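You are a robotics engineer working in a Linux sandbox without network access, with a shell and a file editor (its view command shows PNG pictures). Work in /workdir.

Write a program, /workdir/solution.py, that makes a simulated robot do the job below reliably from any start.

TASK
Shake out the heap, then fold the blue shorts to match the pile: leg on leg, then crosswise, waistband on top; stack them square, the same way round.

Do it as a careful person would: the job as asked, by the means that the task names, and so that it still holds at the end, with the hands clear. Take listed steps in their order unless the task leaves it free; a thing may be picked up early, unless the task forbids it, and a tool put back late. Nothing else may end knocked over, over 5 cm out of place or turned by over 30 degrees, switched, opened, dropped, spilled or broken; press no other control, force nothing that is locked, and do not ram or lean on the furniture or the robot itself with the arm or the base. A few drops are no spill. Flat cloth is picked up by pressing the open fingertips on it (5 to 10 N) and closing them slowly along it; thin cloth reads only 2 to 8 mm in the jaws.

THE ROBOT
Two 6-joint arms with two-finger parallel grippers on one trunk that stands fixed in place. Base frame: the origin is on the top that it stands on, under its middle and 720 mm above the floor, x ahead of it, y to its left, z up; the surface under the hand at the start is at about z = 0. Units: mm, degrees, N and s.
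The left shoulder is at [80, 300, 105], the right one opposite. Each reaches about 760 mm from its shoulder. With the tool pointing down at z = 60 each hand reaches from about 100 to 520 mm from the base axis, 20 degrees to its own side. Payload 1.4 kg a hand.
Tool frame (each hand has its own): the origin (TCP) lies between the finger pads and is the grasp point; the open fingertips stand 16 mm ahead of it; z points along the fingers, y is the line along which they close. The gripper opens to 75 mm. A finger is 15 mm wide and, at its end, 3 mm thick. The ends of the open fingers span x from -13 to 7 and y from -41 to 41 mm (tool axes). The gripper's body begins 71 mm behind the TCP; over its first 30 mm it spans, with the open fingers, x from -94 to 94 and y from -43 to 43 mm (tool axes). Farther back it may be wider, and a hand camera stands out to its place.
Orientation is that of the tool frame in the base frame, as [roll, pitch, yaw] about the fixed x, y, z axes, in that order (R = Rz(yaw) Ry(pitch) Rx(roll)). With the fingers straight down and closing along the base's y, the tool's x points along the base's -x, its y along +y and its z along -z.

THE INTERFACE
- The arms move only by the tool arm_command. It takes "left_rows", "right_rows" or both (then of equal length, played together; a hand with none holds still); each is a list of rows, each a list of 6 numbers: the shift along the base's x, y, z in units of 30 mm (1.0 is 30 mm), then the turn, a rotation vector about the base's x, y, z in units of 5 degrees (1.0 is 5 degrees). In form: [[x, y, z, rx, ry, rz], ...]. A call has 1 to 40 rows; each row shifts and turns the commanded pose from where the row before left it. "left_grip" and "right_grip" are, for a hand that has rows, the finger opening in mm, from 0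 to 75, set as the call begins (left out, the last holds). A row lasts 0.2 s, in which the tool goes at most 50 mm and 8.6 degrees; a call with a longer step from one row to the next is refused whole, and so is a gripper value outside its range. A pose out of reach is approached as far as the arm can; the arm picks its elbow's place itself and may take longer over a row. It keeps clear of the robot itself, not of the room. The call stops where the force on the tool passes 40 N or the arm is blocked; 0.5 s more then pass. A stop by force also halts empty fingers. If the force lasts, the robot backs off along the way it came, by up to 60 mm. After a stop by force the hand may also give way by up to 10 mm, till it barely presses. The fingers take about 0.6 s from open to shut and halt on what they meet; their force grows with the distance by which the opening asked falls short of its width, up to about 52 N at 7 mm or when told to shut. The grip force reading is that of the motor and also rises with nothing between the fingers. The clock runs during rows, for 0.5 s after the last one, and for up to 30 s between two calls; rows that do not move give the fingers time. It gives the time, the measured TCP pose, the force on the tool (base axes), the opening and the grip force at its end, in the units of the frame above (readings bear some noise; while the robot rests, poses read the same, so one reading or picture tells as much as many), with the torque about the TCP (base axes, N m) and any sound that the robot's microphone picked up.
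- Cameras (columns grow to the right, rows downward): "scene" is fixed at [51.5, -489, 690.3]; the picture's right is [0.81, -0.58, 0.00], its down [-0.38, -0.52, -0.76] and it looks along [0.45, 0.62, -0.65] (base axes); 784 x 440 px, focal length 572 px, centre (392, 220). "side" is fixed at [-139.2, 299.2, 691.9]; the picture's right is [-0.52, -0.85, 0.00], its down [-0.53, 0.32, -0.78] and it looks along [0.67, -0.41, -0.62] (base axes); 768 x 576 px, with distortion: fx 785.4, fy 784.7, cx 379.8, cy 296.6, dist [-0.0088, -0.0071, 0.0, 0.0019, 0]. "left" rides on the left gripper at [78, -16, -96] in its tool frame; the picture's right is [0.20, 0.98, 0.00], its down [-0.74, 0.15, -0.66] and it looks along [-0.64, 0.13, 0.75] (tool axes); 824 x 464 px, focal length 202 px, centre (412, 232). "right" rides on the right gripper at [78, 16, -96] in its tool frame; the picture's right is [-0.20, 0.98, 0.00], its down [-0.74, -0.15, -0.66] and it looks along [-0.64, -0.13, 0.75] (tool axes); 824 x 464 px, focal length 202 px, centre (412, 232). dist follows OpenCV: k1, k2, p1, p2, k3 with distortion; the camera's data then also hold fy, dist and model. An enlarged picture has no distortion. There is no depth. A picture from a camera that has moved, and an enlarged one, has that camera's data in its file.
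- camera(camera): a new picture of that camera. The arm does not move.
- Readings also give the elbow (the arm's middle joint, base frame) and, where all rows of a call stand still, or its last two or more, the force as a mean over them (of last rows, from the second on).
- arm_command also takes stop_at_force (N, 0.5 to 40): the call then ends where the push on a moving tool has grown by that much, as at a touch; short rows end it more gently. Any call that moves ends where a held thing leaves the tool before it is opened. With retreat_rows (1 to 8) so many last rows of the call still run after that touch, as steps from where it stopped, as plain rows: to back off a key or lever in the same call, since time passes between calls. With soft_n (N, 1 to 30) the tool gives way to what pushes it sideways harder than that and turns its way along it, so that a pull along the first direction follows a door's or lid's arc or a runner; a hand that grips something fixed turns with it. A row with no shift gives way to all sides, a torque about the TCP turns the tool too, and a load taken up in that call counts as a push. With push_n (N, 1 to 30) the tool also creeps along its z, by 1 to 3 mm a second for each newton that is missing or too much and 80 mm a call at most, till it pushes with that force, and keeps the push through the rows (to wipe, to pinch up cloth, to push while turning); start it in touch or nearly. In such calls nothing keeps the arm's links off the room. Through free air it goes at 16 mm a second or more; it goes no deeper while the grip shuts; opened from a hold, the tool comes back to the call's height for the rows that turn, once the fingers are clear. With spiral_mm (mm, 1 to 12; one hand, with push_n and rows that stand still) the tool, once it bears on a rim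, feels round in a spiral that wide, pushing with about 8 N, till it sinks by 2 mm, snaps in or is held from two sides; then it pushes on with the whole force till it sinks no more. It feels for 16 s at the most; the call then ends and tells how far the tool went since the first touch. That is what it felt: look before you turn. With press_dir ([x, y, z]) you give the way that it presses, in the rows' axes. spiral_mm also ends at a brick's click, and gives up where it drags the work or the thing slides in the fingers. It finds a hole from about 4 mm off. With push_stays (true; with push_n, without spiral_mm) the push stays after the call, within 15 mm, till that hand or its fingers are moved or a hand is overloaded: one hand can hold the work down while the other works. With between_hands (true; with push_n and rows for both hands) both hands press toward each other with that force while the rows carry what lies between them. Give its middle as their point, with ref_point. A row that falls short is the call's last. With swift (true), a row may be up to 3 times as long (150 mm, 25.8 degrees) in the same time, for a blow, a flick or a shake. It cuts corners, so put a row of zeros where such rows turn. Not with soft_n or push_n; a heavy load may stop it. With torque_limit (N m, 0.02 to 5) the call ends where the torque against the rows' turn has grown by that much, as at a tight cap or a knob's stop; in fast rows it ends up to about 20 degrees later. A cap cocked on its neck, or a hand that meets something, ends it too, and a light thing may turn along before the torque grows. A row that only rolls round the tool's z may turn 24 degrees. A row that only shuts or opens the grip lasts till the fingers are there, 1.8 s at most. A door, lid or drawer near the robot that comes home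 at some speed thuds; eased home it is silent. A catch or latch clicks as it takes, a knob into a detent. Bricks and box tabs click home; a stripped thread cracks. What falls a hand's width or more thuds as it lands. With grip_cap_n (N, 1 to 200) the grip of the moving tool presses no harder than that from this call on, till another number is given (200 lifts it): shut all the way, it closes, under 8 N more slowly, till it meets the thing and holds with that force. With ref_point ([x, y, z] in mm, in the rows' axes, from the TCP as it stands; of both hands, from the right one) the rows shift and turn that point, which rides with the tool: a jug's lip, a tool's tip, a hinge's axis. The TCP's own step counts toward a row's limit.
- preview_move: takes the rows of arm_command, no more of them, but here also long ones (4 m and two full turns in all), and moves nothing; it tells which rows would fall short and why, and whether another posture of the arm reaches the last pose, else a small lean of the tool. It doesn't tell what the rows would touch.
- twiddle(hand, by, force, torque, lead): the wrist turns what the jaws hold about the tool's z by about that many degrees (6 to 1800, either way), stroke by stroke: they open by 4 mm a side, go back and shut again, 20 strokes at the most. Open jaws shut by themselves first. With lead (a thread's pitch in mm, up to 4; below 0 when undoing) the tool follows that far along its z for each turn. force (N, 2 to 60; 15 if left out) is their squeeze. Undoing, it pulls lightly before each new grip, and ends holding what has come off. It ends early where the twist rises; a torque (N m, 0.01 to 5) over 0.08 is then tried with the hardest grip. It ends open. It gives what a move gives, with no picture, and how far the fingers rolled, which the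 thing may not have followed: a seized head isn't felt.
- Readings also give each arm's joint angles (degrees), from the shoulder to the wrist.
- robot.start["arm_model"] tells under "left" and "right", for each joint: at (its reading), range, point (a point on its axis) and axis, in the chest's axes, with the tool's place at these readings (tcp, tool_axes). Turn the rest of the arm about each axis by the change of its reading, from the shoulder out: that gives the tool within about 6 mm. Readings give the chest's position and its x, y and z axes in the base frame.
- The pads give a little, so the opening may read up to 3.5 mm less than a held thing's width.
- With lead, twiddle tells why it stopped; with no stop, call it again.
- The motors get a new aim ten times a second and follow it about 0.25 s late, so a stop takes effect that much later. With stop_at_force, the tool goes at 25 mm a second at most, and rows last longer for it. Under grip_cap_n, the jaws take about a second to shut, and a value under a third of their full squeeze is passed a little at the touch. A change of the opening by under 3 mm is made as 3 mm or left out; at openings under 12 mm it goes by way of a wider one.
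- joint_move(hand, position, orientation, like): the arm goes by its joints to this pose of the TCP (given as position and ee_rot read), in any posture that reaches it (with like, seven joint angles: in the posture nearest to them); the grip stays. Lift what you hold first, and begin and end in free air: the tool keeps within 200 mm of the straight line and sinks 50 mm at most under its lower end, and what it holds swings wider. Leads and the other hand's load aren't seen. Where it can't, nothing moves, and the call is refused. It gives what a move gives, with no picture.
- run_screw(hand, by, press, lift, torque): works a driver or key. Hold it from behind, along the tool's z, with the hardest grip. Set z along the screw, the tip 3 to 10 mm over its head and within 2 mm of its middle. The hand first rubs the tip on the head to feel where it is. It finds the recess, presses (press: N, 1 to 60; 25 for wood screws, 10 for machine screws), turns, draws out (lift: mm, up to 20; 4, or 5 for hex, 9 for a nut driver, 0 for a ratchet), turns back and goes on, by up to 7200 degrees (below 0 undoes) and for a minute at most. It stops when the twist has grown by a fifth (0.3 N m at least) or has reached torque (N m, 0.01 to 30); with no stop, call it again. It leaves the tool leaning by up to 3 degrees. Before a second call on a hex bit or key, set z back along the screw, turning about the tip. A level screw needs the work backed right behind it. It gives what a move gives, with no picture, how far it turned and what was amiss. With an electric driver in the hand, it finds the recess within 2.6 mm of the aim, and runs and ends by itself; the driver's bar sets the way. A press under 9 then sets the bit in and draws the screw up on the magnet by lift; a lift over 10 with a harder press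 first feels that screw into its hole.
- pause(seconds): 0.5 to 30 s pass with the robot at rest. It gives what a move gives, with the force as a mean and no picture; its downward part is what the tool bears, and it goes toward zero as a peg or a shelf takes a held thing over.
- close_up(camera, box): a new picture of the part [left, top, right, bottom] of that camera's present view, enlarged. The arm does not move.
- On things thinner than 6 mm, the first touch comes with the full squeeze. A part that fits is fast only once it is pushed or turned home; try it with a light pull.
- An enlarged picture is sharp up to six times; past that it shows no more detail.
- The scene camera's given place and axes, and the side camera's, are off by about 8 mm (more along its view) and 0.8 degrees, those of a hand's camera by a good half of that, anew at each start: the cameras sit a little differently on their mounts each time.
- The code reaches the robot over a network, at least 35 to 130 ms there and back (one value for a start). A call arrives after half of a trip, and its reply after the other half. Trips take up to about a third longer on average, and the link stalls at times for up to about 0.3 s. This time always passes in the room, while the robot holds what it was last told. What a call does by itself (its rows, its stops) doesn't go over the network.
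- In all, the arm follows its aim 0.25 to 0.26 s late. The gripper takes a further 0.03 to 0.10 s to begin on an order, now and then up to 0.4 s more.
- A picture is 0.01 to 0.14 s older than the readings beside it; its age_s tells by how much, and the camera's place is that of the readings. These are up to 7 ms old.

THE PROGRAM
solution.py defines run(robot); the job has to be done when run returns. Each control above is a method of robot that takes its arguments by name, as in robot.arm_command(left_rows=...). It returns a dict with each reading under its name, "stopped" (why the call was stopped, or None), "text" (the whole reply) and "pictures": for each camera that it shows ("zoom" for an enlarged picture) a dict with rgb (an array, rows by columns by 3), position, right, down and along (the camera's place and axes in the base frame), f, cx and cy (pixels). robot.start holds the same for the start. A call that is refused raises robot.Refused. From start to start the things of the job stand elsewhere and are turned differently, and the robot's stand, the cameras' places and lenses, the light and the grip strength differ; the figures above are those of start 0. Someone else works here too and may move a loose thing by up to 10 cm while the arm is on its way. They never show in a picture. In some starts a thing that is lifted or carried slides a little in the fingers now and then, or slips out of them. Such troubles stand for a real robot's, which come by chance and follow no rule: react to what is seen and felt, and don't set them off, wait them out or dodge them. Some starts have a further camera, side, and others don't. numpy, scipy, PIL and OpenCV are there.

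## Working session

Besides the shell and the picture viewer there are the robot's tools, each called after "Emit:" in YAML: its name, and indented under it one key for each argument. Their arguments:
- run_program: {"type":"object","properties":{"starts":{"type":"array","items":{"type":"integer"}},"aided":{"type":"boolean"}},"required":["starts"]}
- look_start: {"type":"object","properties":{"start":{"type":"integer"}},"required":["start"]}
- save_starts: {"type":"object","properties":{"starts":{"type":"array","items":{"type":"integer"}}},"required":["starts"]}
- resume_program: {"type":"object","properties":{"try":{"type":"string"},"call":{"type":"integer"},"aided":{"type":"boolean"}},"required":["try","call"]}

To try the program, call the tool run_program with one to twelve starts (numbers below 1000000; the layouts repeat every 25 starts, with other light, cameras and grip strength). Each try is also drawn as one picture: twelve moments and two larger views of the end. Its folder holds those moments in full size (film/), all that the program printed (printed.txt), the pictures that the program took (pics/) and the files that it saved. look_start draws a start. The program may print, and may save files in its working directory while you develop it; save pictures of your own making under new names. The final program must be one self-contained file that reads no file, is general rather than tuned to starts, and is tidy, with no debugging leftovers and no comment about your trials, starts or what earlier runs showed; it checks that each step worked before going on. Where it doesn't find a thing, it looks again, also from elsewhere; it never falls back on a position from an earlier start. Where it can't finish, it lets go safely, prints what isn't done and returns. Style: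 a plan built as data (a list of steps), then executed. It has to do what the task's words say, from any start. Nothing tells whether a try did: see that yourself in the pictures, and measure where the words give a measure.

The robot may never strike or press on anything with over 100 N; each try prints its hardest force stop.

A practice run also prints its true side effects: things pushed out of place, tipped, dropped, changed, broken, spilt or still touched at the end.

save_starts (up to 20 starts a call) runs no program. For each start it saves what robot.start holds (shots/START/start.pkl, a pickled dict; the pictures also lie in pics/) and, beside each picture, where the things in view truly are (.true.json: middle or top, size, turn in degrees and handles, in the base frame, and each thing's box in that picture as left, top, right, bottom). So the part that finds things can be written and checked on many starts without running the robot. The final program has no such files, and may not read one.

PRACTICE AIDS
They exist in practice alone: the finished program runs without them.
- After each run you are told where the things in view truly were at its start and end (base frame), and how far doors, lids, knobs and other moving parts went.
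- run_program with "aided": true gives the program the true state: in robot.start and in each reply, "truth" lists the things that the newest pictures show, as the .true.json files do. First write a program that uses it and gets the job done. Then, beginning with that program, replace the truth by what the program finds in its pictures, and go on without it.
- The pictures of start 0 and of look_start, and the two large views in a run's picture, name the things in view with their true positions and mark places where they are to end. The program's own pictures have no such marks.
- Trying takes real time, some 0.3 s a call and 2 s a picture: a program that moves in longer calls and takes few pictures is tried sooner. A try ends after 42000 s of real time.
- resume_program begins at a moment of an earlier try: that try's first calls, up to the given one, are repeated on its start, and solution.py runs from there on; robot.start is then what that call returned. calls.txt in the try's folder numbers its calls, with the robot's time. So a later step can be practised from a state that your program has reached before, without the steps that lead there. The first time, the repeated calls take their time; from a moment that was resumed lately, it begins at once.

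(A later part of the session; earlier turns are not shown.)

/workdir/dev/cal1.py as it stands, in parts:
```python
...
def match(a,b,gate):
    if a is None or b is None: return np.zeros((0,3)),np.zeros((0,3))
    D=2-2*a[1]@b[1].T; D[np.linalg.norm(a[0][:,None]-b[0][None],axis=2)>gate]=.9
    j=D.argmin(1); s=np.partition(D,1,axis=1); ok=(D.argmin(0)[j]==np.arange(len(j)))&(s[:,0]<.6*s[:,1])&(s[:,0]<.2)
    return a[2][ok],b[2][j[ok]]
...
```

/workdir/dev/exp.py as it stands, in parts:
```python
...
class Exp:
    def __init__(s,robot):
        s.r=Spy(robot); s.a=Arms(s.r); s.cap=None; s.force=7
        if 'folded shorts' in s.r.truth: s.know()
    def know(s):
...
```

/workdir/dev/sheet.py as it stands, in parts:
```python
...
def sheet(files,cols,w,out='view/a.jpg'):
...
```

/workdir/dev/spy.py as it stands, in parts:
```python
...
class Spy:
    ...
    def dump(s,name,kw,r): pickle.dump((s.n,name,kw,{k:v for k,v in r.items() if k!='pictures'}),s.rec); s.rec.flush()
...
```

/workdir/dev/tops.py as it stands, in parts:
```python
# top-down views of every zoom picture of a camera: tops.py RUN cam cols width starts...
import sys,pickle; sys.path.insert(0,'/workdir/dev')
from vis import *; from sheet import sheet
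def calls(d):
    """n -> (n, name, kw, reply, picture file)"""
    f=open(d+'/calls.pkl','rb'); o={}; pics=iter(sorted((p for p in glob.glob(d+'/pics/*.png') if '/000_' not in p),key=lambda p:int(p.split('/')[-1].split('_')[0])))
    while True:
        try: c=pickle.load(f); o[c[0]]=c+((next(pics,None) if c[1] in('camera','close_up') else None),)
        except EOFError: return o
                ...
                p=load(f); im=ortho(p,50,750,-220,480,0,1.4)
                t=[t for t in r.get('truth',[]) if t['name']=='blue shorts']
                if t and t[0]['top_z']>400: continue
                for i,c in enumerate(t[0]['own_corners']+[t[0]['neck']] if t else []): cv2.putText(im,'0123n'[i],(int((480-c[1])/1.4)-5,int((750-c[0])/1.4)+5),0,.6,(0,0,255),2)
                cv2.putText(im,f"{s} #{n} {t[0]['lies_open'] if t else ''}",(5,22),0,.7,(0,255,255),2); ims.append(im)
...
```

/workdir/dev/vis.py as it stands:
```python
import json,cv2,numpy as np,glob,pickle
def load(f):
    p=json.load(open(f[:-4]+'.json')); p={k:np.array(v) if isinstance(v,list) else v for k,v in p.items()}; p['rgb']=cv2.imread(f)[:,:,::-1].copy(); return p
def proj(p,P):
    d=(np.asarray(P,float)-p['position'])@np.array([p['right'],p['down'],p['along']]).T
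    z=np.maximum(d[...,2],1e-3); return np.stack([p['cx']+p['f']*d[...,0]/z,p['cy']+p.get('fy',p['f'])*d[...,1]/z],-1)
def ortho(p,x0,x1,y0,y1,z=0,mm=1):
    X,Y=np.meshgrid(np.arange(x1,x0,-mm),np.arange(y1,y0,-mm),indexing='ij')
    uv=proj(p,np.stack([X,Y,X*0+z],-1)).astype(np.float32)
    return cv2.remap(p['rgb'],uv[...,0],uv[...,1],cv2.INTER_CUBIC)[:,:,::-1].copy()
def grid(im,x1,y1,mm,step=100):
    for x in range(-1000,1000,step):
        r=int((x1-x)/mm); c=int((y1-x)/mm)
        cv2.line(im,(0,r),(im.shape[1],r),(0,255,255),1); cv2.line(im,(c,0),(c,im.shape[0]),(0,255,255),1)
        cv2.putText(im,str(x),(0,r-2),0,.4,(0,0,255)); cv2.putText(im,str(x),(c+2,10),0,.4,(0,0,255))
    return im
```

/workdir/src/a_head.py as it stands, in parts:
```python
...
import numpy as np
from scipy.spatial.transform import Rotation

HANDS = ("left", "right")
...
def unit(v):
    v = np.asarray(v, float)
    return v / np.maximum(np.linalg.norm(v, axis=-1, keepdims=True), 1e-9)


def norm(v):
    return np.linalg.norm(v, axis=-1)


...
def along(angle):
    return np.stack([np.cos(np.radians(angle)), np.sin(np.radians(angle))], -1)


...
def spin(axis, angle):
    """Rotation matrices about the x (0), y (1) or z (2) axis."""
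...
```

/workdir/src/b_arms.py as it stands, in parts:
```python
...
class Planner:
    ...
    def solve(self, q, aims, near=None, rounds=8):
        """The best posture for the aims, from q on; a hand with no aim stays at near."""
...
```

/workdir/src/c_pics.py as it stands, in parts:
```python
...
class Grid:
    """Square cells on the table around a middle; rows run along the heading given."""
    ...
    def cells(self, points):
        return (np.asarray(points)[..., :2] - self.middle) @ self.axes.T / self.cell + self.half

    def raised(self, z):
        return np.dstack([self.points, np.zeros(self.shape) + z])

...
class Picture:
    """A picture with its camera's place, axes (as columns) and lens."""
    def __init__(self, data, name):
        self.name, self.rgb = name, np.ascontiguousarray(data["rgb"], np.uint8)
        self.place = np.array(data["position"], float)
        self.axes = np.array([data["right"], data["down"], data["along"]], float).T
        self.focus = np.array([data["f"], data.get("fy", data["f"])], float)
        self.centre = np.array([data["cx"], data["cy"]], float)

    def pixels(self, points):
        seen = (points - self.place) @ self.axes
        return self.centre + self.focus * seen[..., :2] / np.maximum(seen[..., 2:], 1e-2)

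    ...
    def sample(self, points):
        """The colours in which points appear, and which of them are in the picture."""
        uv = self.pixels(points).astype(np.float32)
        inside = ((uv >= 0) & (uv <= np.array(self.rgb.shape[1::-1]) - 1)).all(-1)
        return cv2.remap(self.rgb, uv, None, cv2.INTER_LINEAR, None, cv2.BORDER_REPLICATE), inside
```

View /workdir/view/a.jpg

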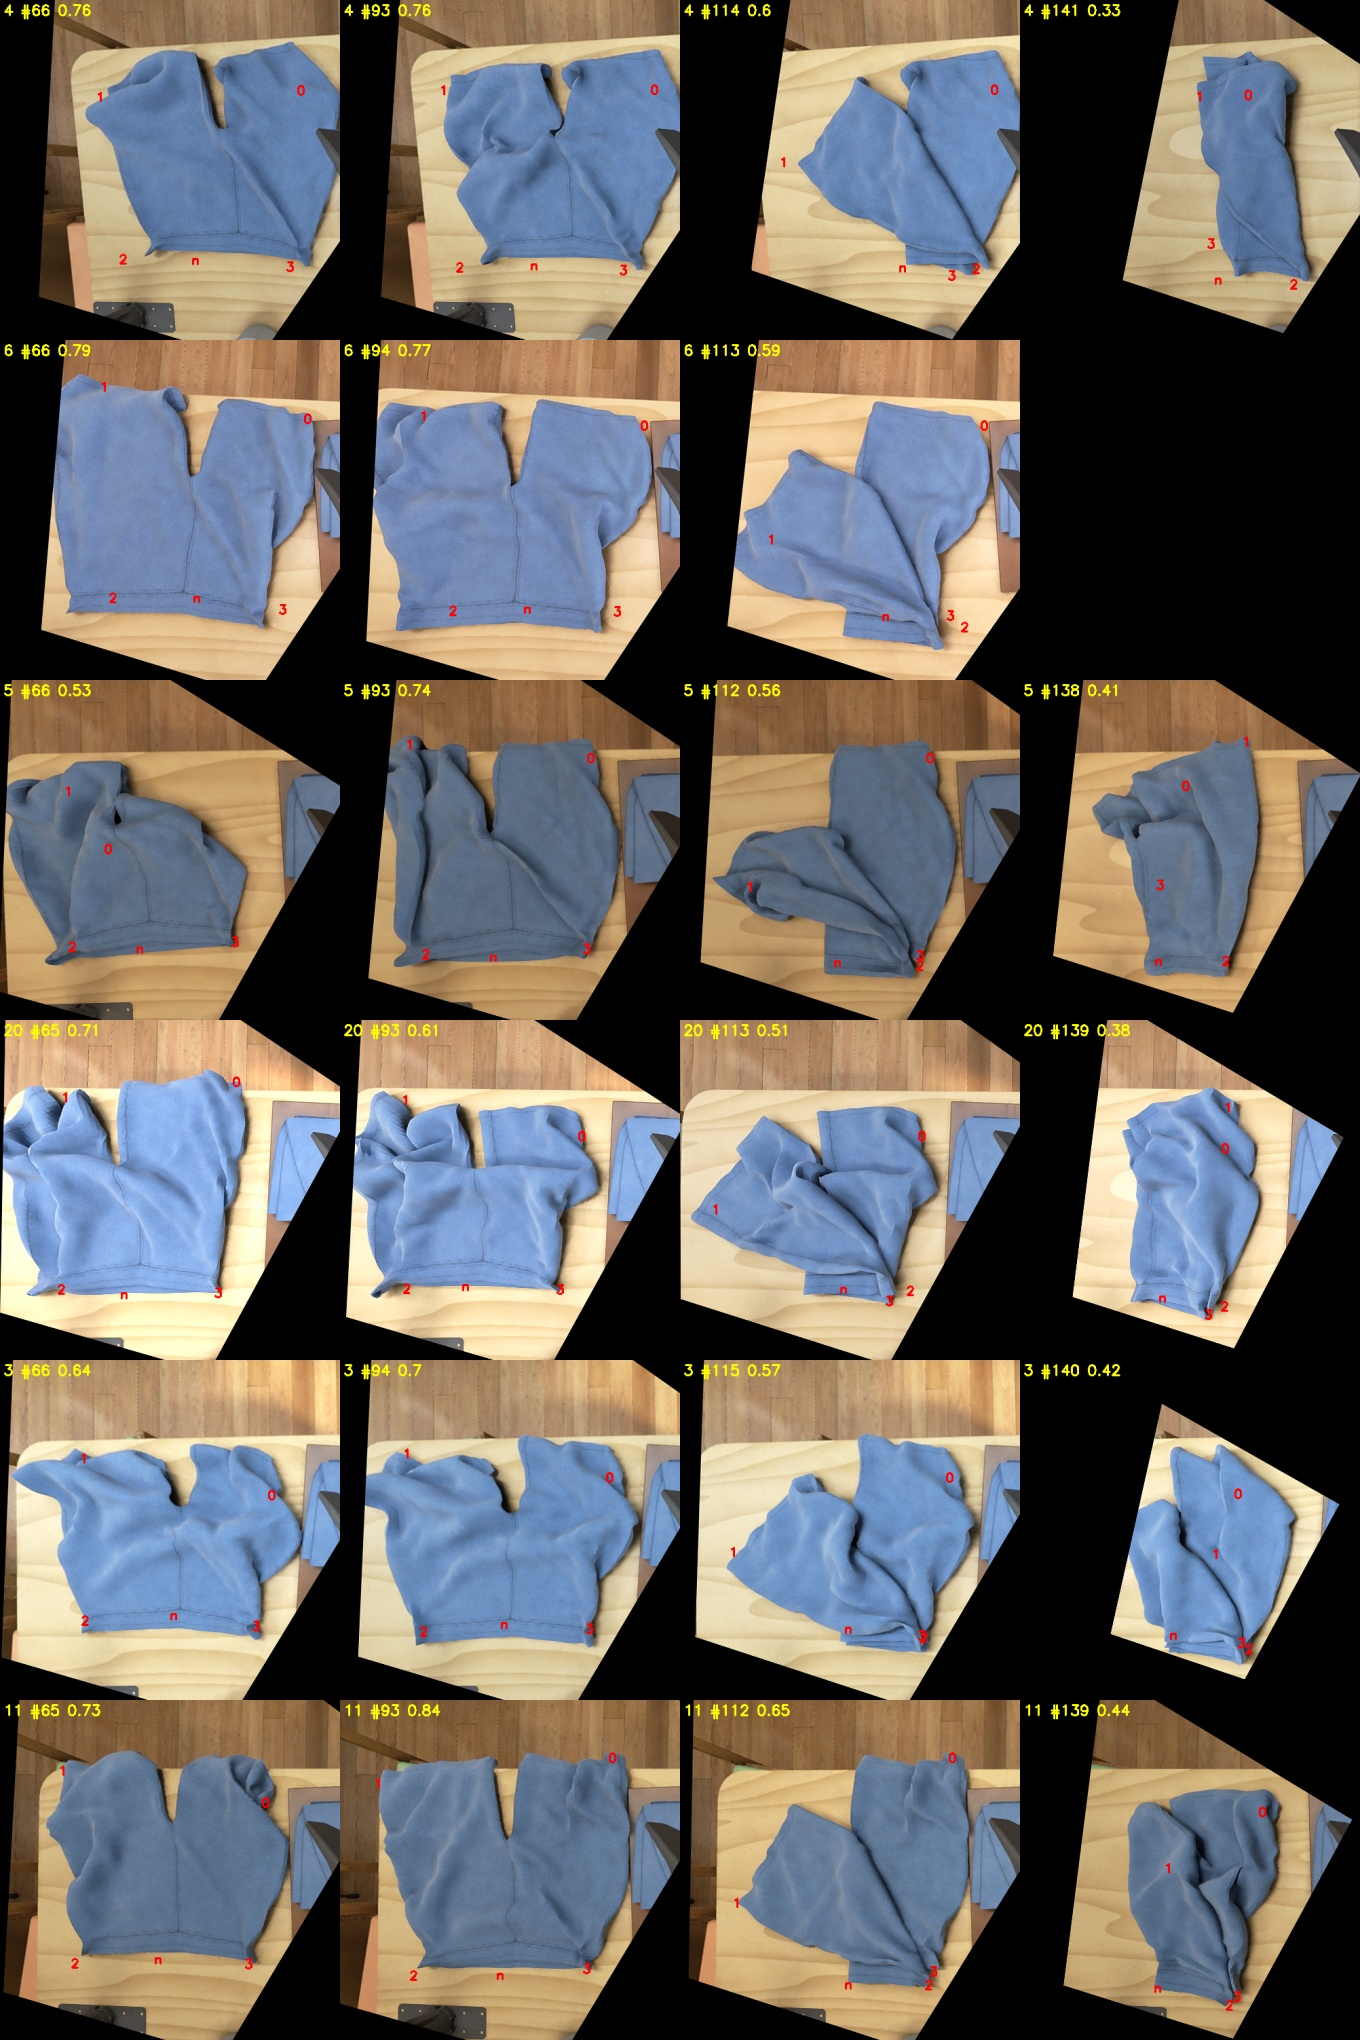

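```bash
cd /workdir && cat > dev/t.py <<'E'
import sys; sys.path.insert(0,'dev')
from tops import *
ims=[];im2=[];im3=[]
for s in (10,23,4,6,5,20,3,11):
    C=calls(f'runs/010_start{s}'); Z=[c for c in C.values() if c[1]=='close_up' and c[0]>19][:3]
    for c,o in zip(Z[:2],(ims,im2)):
        p=load(c[4]); d=np.array([400,20,0])-p['position']; d[2]=0; d/=np.linalg.norm(d); r=np.array([d[1],-d[0],0])
        U,V=np.meshgrid(np.arange(-200,200,1.4),np.arange(660,-40,-1.4)); uv=proj(p,np.array([400,20,0])+U[...,None]*r+V[...,None]*np.array([0,0,1])).astype(np.float32)
        im=cv2.remap(p['rgb'],uv,None,cv2.INTER_LINEAR)[:,:,::-1].copy(); t=[t for t in c[3]['truth'] if t['name']=='blue shorts'][0]
        for i,k in enumerate(t['own_corners']+[t['neck']]):
            j=np.unravel_index(np.linalg.norm(uv-proj(p,k),axis=2).argmin(),U.shape); cv2.putText(im,'0123n'[i],(int(j[1])-5,int(j[0])+5),0,.6,(0,0,255),2)
        o.append(im)
    print(s,t['own_corners'],t['neck'])
    c=Z[2]; im=ortho(load(c[4]),50,750,-220,480,0,1.4); t=[t for t in c[3]['truth'] if t['name']=='blue shorts'][0]
    for i,k in enumerate(t['own_corners']+[t['neck']]): cv2.putText(im,'0123n'[i],(int((480-k[1])/1.4)-5,int((750-k[0])/1.4)+5),0,.6,(0,0,255),2)
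    im3.append(cv2.resize(im,(572,572))); print('   ',t['own_corners'])
cv2.imwrite('view/a.jpg',cv2.resize(np.vstack([np.hstack(ims),np.hstack(im2),np.hstack(im3[:4]),np.hstack(im3[4:])]),None,fx=.82,fy=.82,interpolation=cv2.INTER_AREA))
E
rm view/a.jpg; python3 dev/t.py
```

```text
10 [[343.0, 41.0, 156.0], [488.0, 97.0, 2.0], [431.0, 117.0, 281.0], [416.0, 31.0, 586.0]] [403.0, 97.0, 412.0]
    [[369.0, 162.0, 1.0], [495.0, 105.0, 1.0], [316.0, 226.0, 39.0], [179.0, -85.0, 20.0]]
23 [[446.0, 16.0, 154.0], [522.0, 9.0, 260.0], [391.0, 105.0, 523.0], [384.0, 24.0, 558.0]] [412.0, 108.0, 566.0]
    [[483.0, 206.0, 14.0], [461.0, 69.0, 1.0], [126.0, 25.0, 6.0], [151.0, -82.0, 14.0]]
4 [[355.0, 51.0, 136.0], [542.0, 64.0, 2.0], [479.0, 137.0, 265.0], [421.0, 37.0, 550.0]] [438.0, 105.0, 414.0]
    [[493.0, 104.0, 12.0], [547.0, 64.0, 1.0], [406.0, 194.0, 27.0], [164.0, -39.0, 28.0]]
6 [[353.0, 70.0, 162.0], [510.0, 77.0, 2.0], [465.0, 113.0, 281.0], [406.0, 45.0, 573.0]] [426.0, 101.0, 433.0]
    [[489.0, 110.0, 18.0], [527.0, 70.0, 1.0], [441.0, 185.0, 25.0], [162.0, -20.0, 17.0]]
5 [[351.0, 76.0, 137.0], [513.0, 110.0, 2.0], [466.0, 112.0, 265.0], [407.0, 40.0, 579.0]] [420.0, 111.0, 398.0]
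    [[278.0, 285.0, 7.0], [515.0, 111.0, 1.0], [214.0, 231.0, 62.0], [194.0, -95.0, 24.0]]
20 [[346.0, -7.0, 145.0], [445.0, 131.0, 2.0], [365.0, 111.0, 260.0], [391.0, 43.0, 573.0]] [353.0, 81.0, 385.0]
    [[281.0, 188.0, 1.0], [446.0, 140.0, 2.0], [211.0, 252.0, 32.0], [176.0, -82.0, 22.0]]
3 [[352.0, 20.0, 165.0], [482.0, 97.0, 2.0], [404.0, 130.0, 283.0], [411.0, 39.0, 582.0]] [386.0, 94.0, 431.0]
    [[389.0, 98.0, 13.0], [482.0, 97.0, 1.0], [329.0, 196.0, 10.0], [229.0, -91.0, 142.0]]
11 [[349.0, 11.0, 131.0], [478.0, 160.0, 2.0], [413.0, 127.0, 238.0], [419.0, 36.0, 556.0]] [387.0, 89.0, 384.0]
    [[362.0, 51.0, 1.0], [472.0, 160.0, 2.0], [358.0, 193.0, 43.0], [228.0, -100.0, 138.0]]
```

View /workdir/view/a.jpg

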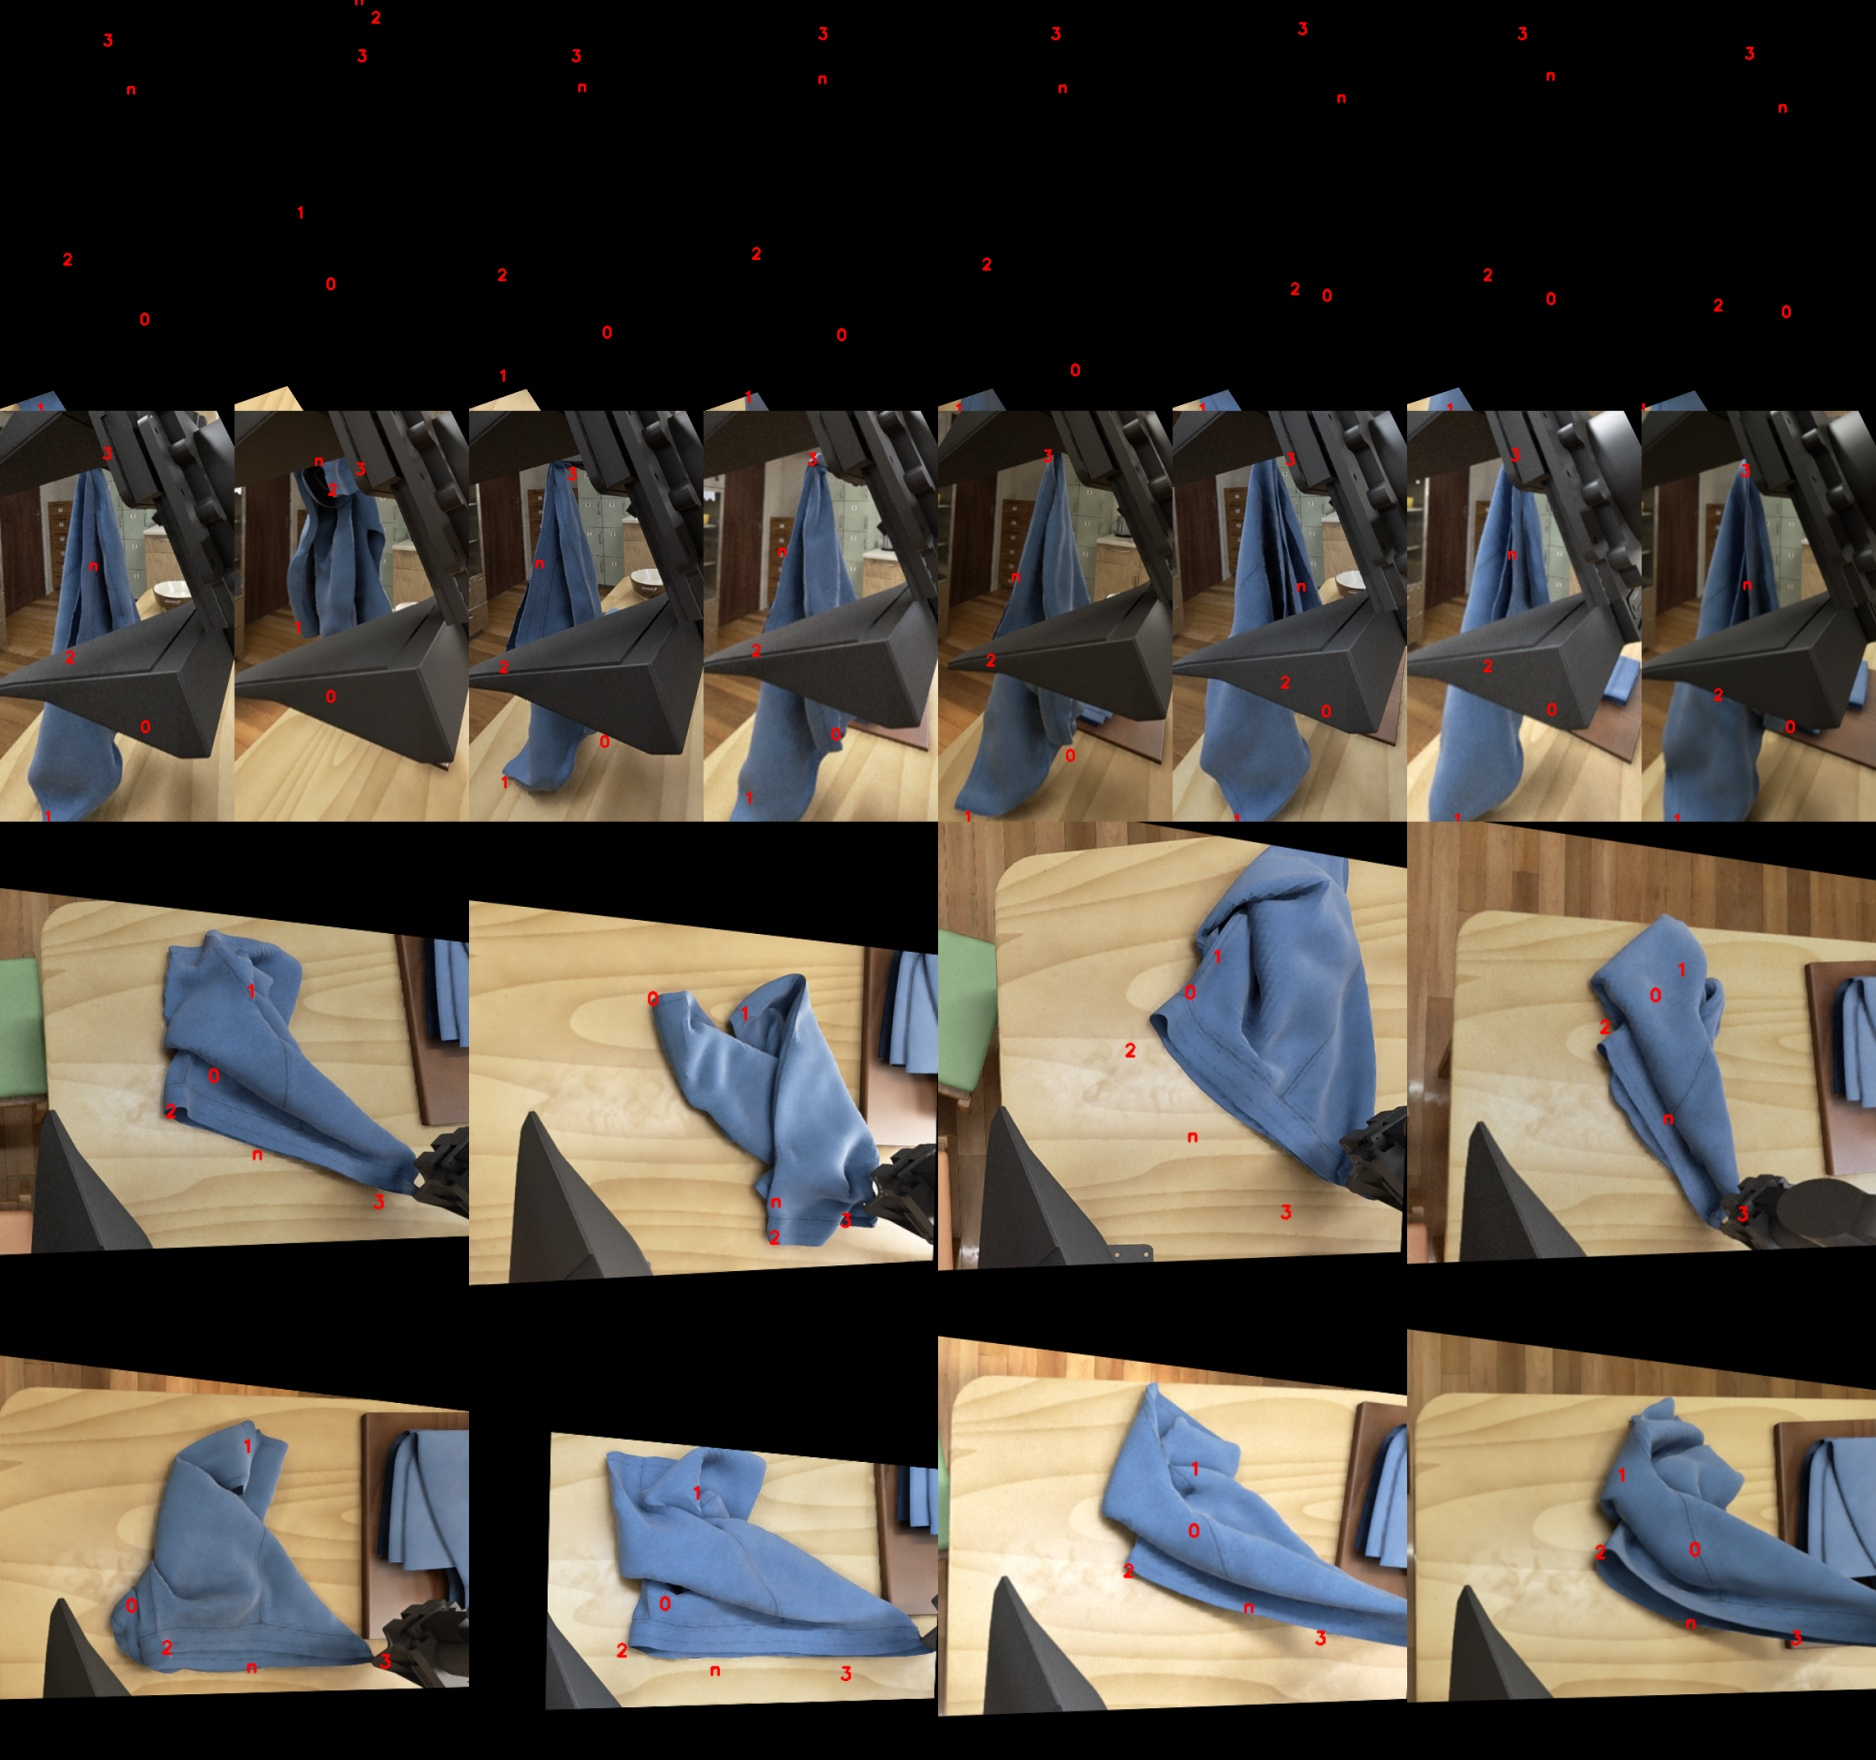

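```bash
cd /workdir && cat > src/d_cal.py <<'E'
# ---------------------------------------------------------------------------- truing the cameras

GRIPPER_OUTLINE = np.array([[345, 180], [480, 180], [625, 300], [560, 464], [265, 464], [200, 300]])


class Landmarks:
    """Features of a picture: as marks on the table top, and as directions into the room."""

    TABLE = Grid((250, -150), (550, 750), 2.0).raised(0)
    AROUND, ABOVE = np.meshgrid(np.arange(-180, 180, 0.25), np.radians(np.arange(-55, 35, 0.25)))
    ROOM = 1e6 * np.dstack([along(AROUND), np.tan(ABOVE)])

    def __init__(self, picture):
        self.picture, self.place, self.axes = picture, picture.place, picture.axes
        self.grey = cv2.GaussianBlur(np.log(picture.rgb @ np.float32([0.5, 0.3, 0.2]) + 20),
                                     (0, 0), 0.7)
        self.free = np.full(self.grey.shape, 255, np.uint8)
        if picture.name in HANDS:
            cv2.fillPoly(self.free, [GRIPPER_OUTLINE], 0)
        self.kinds = [self.find(self.TABLE), self.find(self.ROOM)]

    def find(self, points):
        uv = self.picture.pixels(points).astype(np.float32)
        free = cv2.erode(cv2.remap(self.free, uv, None, cv2.INTER_NEAREST), np.ones((15, 15)))
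        x, y, width, height = cv2.boundingRect(free)
        if min(width, height) < 30:
            return None
        uv, free = uv[y:y + height, x:x + width], free[y:y + height, x:x + width]
        flat = cv2.remap(self.grey, uv, None, cv2.INTER_LINEAR, None, cv2.BORDER_REPLICATE)
        flat -= cv2.GaussianBlur(flat, (0, 0), 12)
        flat /= np.sqrt(cv2.GaussianBlur(flat * flat, (0, 0), 12)) + 0.02
        flat = np.clip(128 + 60 * flat, 0, 255).astype(np.uint8)
        sift = cv2.SIFT_create(1200, contrastThreshold=0.02, edgeThreshold=12)
        keys = list({key.pt: key for key in sift.detect(flat, free)}.values())
        if len(keys) < 10:
            return None
        for key in keys:
            key.angle = 0
        keys, looks = sift.compute(flat, keys)
        spots = np.float32([key.pt for key in keys])
        rays = self.picture.rays(cv2.remap(uv, spots[None], None, cv2.INTER_LINEAR)[0])
        return spots + np.float32([x, y]), unit(np.sqrt(looks)).astype(np.float32), rays

    def shared(self, other, kind):
        """Pairs of rays, one of each camera, that go to the same feature."""
        a, b = self.kinds[kind], other.kinds[kind]
        if a is None or b is None:
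            return np.zeros((0, 2, 3))
        unlike = 2 - 2 * a[1] @ b[1].T
        unlike[cdist(a[0], b[0]) > (75, 100)[kind]] = 0.9
        match, (best, second) = unlike.argmin(1), np.partition(unlike, 1, axis=1)[:, :2].T
        good = (unlike.argmin(0)[match] == np.arange(len(match))) & (best < 0.6 * second)
        good = np.flatnonzero(good & (best < 0.2))
        good = good[np.argsort(best[good])[:80]]
        return np.stack([a[2][good], b[2][match[good]]], 1)


def true_up(loose, fixed=()):
    """Moves the cameras of the loose pictures a little, so that all pictures agree."""
    marks = [*loose, *fixed]
    pairs = [(i, j) for i in range(len(loose)) for j in range(i + 1, len(marks))]
    ties = []
    for kind in (0, 1):
        rays = [marks[i].shared(marks[j], kind) for i, j in pairs]
        ties.append((np.repeat(pairs, [len(r) for r in rays], axis=0), np.concatenate(rays)))
    doubt = np.array([[5.0] * 3 + [3.0] * 3 if m.picture.name in HANDS else [7.0] * 3 + [0.5] * 3
                      for m in loose])
    read_places = np.array([m.place for m in loose] + [m.picture.place for m in fixed])
    read_axes = np.array([m.axes for m in loose] + [m.picture.axes for m in fixed])

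    def cameras(x):
        moves = np.vstack([x.reshape(-1, 6) * doubt, np.zeros((len(fixed), 6))])
        turns = Rotation.from_rotvec(moves[:, 3:], degrees=True).as_matrix()
        return read_places + moves[:, :3], turns @ read_axes

    def gaps(x):
        places, axes = cameras(x)
        (eye, ray), (far_eye, far_ray) = [
            (places[who], np.einsum("nkij,nkj->nki", axes[who], rays)) for who, rays in ties]
        depth = -eye[..., 2] / np.minimum(ray[..., 2], -0.05)
        hits = (eye + ray * depth[..., None])[..., :2]
        planes = np.cross(far_eye[:, :1] - far_eye[:, 1:], far_ray)
        skew = (planes[:, 0] * far_ray[:, 1]).sum(1) / (norm(planes).mean(1) + 10)
        return np.vstack([(hits[:, 0] - hits[:, 1]) / (0.003 * norm(depth))[:, None],
                          np.outer(skew / 0.002, [1, 0])])

    x = np.zeros(doubt.size)
    for scale in (40, 30, 20, 15, 10, 7, 5, 3, 3, 2, 2, 1.5):
        gap = gaps(x)
        weight = 1 / (1 + (gap ** 2).sum(1, keepdims=True) / scale ** 2)
        slope = np.array([((gaps(x + 1e-3 * e) - gap) * weight).ravel() / 1e-3
                          for e in np.eye(len(x))])
        x -= np.linalg.solve(slope @ slope.T + np.eye(len(x)), slope @ (gap * weight).ravel() + x)
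    for mark, place, axes in zip(loose, *cameras(x)):
        mark.picture.place, mark.picture.axes = place, axes
    return [[int((norm(g) < 1.5)[(who == i).any(1)].sum()) for i in range(len(loose))] for g, (who, _) in zip(np.split(gaps(x), [len(ties[0][0])]), ties)]


E
sed -i 's/^from scipy.spatial.transform import Rotation/from scipy.spatial.distance import cdist\nfrom scipy.spatial.transform import Rotation/' src/a_head.py
cat > dev/data.py <<'E'
import sys,os,time; sys.path.insert(0,'/workdir/dev')
from tops import *; from core import *
np.set_printoptions(suppress=True,precision=1,linewidth=200)
class Run:
    def __init__(s,run,start):
        s.d=f'/workdir/runs/{run}_start{start}'; s.C=calls(s.d); s.start=start; s.marks=None; s.cache=pickle.load(open(s.d+'/poses.pkl','rb')) if os.path.exists(s.d+'/poses.pkl') else {}
        s.shots=[n for n,c in s.C.items() if c[1]=='camera']; s.zooms=[n for n,c in s.C.items() if c[1]=='close_up']; s.ref=s.shots[:7]
    def raw(s,n): return Picture(load(s.C[n][4]),s.C[n][2]['camera'])
    def survey(s):
        s.marks=[Landmarks(s.raw(n)) for n in s.ref]
        if s.ref[0] in s.cache:
            for n,m in zip(s.ref,s.marks): m.picture.place,m.picture.axes=s.cache[n]
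        else:
            s.inl=true_up(s.marks)
            for n,m in zip(s.ref,s.marks): s.cache[n]=m.picture.place,m.picture.axes
    def pic(s,n):
        p=s.raw(n); m=max(k for k in s.shots if k<=n and s.C[k][2]['camera']==p.name)
        if m not in s.cache:
            if not s.marks: s.survey()
            if m not in s.cache: q=s.raw(m); s.inl=true_up([Landmarks(q)],s.marks); s.cache[m]=q.place,q.axes
            pickle.dump(s.cache,open(s.d+'/poses.pkl','wb'))
        p.place,p.axes=s.cache[m]; return p
    def truth(s,n,name='blue shorts'):
        for k in range(n,-1,-1):
            for t in s.C[k][3].get('truth') or []:
                if t['name']==name and not(name=='folded shorts' and t['centre'][2]<25): return t
def show(g,rgb): return np.ascontiguousarray(rgb[::-1,::-1,::-1])
def px(g,p): return (2*g.half-g.cells(p))[...,::-1].round().astype(np.int32)
def mark(im,g,p,t,col=(0,0,255)): x,y=px(g,p); cv2.circle(im,(int(x),int(y)),2,col,-1); cv2.putText(im,t,(int(x)+3,int(y)),0,.6,col,2)
def poly(im,g,P,col=(0,255,255),closed=True): cv2.polylines(im,[px(g,np.array(P))],closed,col,1)
def rect(t): return np.array(t['centre'][:2])+np.array([[1,1],[1,-1],[-1,-1],[-1,1]])*t['size'][:2]/2@spin(2,t['yaw'])[:2,:2].T
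def label(im,t): cv2.putText(im,t,(5,22),0,.7,(0,0,0),4); cv2.putText(im,t,(5,22),0,.7,(0,255,255),2); return im
E
cat > dev/t.py <<'E'
from data import *
ims=[]
for s in [25,33,12,9,10,23,4,6,5,20,3,11]:
    R=Run('010',s); R.cache={}; t=time.time(); R.survey(); pickle.dump(R.cache,open(R.d+'/poses.pkl','wb')); print(s,round(time.time()-t,1),R.inl,norm(np.array([m.picture.place-m.place for m in R.marks])),np.array([np.degrees(Rotation.from_matrix(m.picture.axes@m.axes.T).magnitude()) for m in R.marks]))
    T=R.truth(19,'folded shorts'); g=Grid(T['centre'],220,1,T['yaw']-90); im=show(g,R.pic(R.ref[1]).sample(g.raised(40))[0]); poly(im,g,rect(T)); ims.append(label(im,str(s)))
sheet(ims,4,441)
E
rm view/a.jpg; python3 dev/t.py
```

```text
25 2.1 [[71, 89, 114, 57, 31, 135, 109], [5, 2, 121, 174, 148, 138, 0]] [ 3.8  9.1  6.4  9.5 13.5 11.6 14.7] [1.8 2.7 1.5 1.8 2.2 2.5 0.7]
33 2.0 [[81, 78, 126, 57, 33, 125, 120], [3, 3, 126, 177, 141, 138, 0]] [ 6.7  3.   7.7 11.5 11.  10.2 11.5] [6.5 3.6 6.9 2.7 5.4 2.9 0.9]
12 1.9 [[63, 86, 133, 41, 20, 150, 159], [6, 6, 135, 137, 134, 135, 1]] [ 5.4  7.3  7.1 13.9  9.7 10.  18.6] [3.  6.  1.5 7.8 2.6 5.6 0. ]
9 1.8 [[65, 65, 96, 58, 38, 134, 68], [3, 9, 127, 154, 128, 192, 55]] [ 9.1  7.9 10.   8.3  8.7  6.1  4.7] [3.2 1.9 3.8 2.2 3.  2.2 1.1]
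10 1.8 [[69, 95, 89, 60, 31, 124, 102], [17, 5, 141, 175, 140, 131, 41]] [ 8.1  8.5 10.5  9.1  9.4 10.  12.4] [4.2 2.4 3.6 2.8 3.4 2.6 0.4]
23 1.8 [[89, 80, 120, 55, 67, 170, 77], [9, 4, 131, 156, 132, 188, 56]] [7.2 2.2 6.5 5.2 2.3 2.5 8.6] [1.8 2.9 1.7 2.2 1.1 2.7 0.9]
4 2.0 [[66, 69, 87, 51, 31, 125, 97], [7, 9, 129, 175, 152, 182, 58]] [ 6.9 14.7  9.2 11.8 14.5 13.3  9.7] [5.3 6.4 5.4 4.8 4.8 6.3 0.8]
6 1.9 [[36, 67, 47, 58, 47, 99, 56], [9, 6, 151, 199, 131, 200, 48]] [ 8.7  5.4  9.2  7.2  8.2  9.5 11. ] [4.8 4.7 4.6 4.6 3.4 5.5 0.8]
5 1.8 [[57, 43, 70, 43, 39, 115, 63], [8, 8, 145, 159, 136, 181, 53]] [5.7 5.9 6.9 7.  7.4 1.3 6.7] [3.6 1.4 3.7 1.6 4.1 1.1 1. ]
20 2.1 [[46, 27, 65, 53, 35, 82, 78], [4, 2, 119, 172, 125, 114, 0]] [ 8.6  8.6  2.7  6.2  4.7 12.   9.9] [5.9 1.3 5.5 2.6 6.2 0.5 0.2]
3 2.1 [[61, 61, 62, 52, 27, 131, 68], [9, 9, 142, 172, 145, 164, 51]] [3.3 6.5 5.7 3.7 5.2 3.  6. ] [3.4 1.5 3.5 3.3 2.7 1.  1.1]
11 2.0 [[79, 59, 99, 54, 39, 114, 10], [12, 5, 173, 172, 159, 175, 14]] [ 6.1  4.6  8.2 15.4  5.3  9.9  1.1] [1.9 3.2 1.5 2.7 1.3 2.6 0.4]
```

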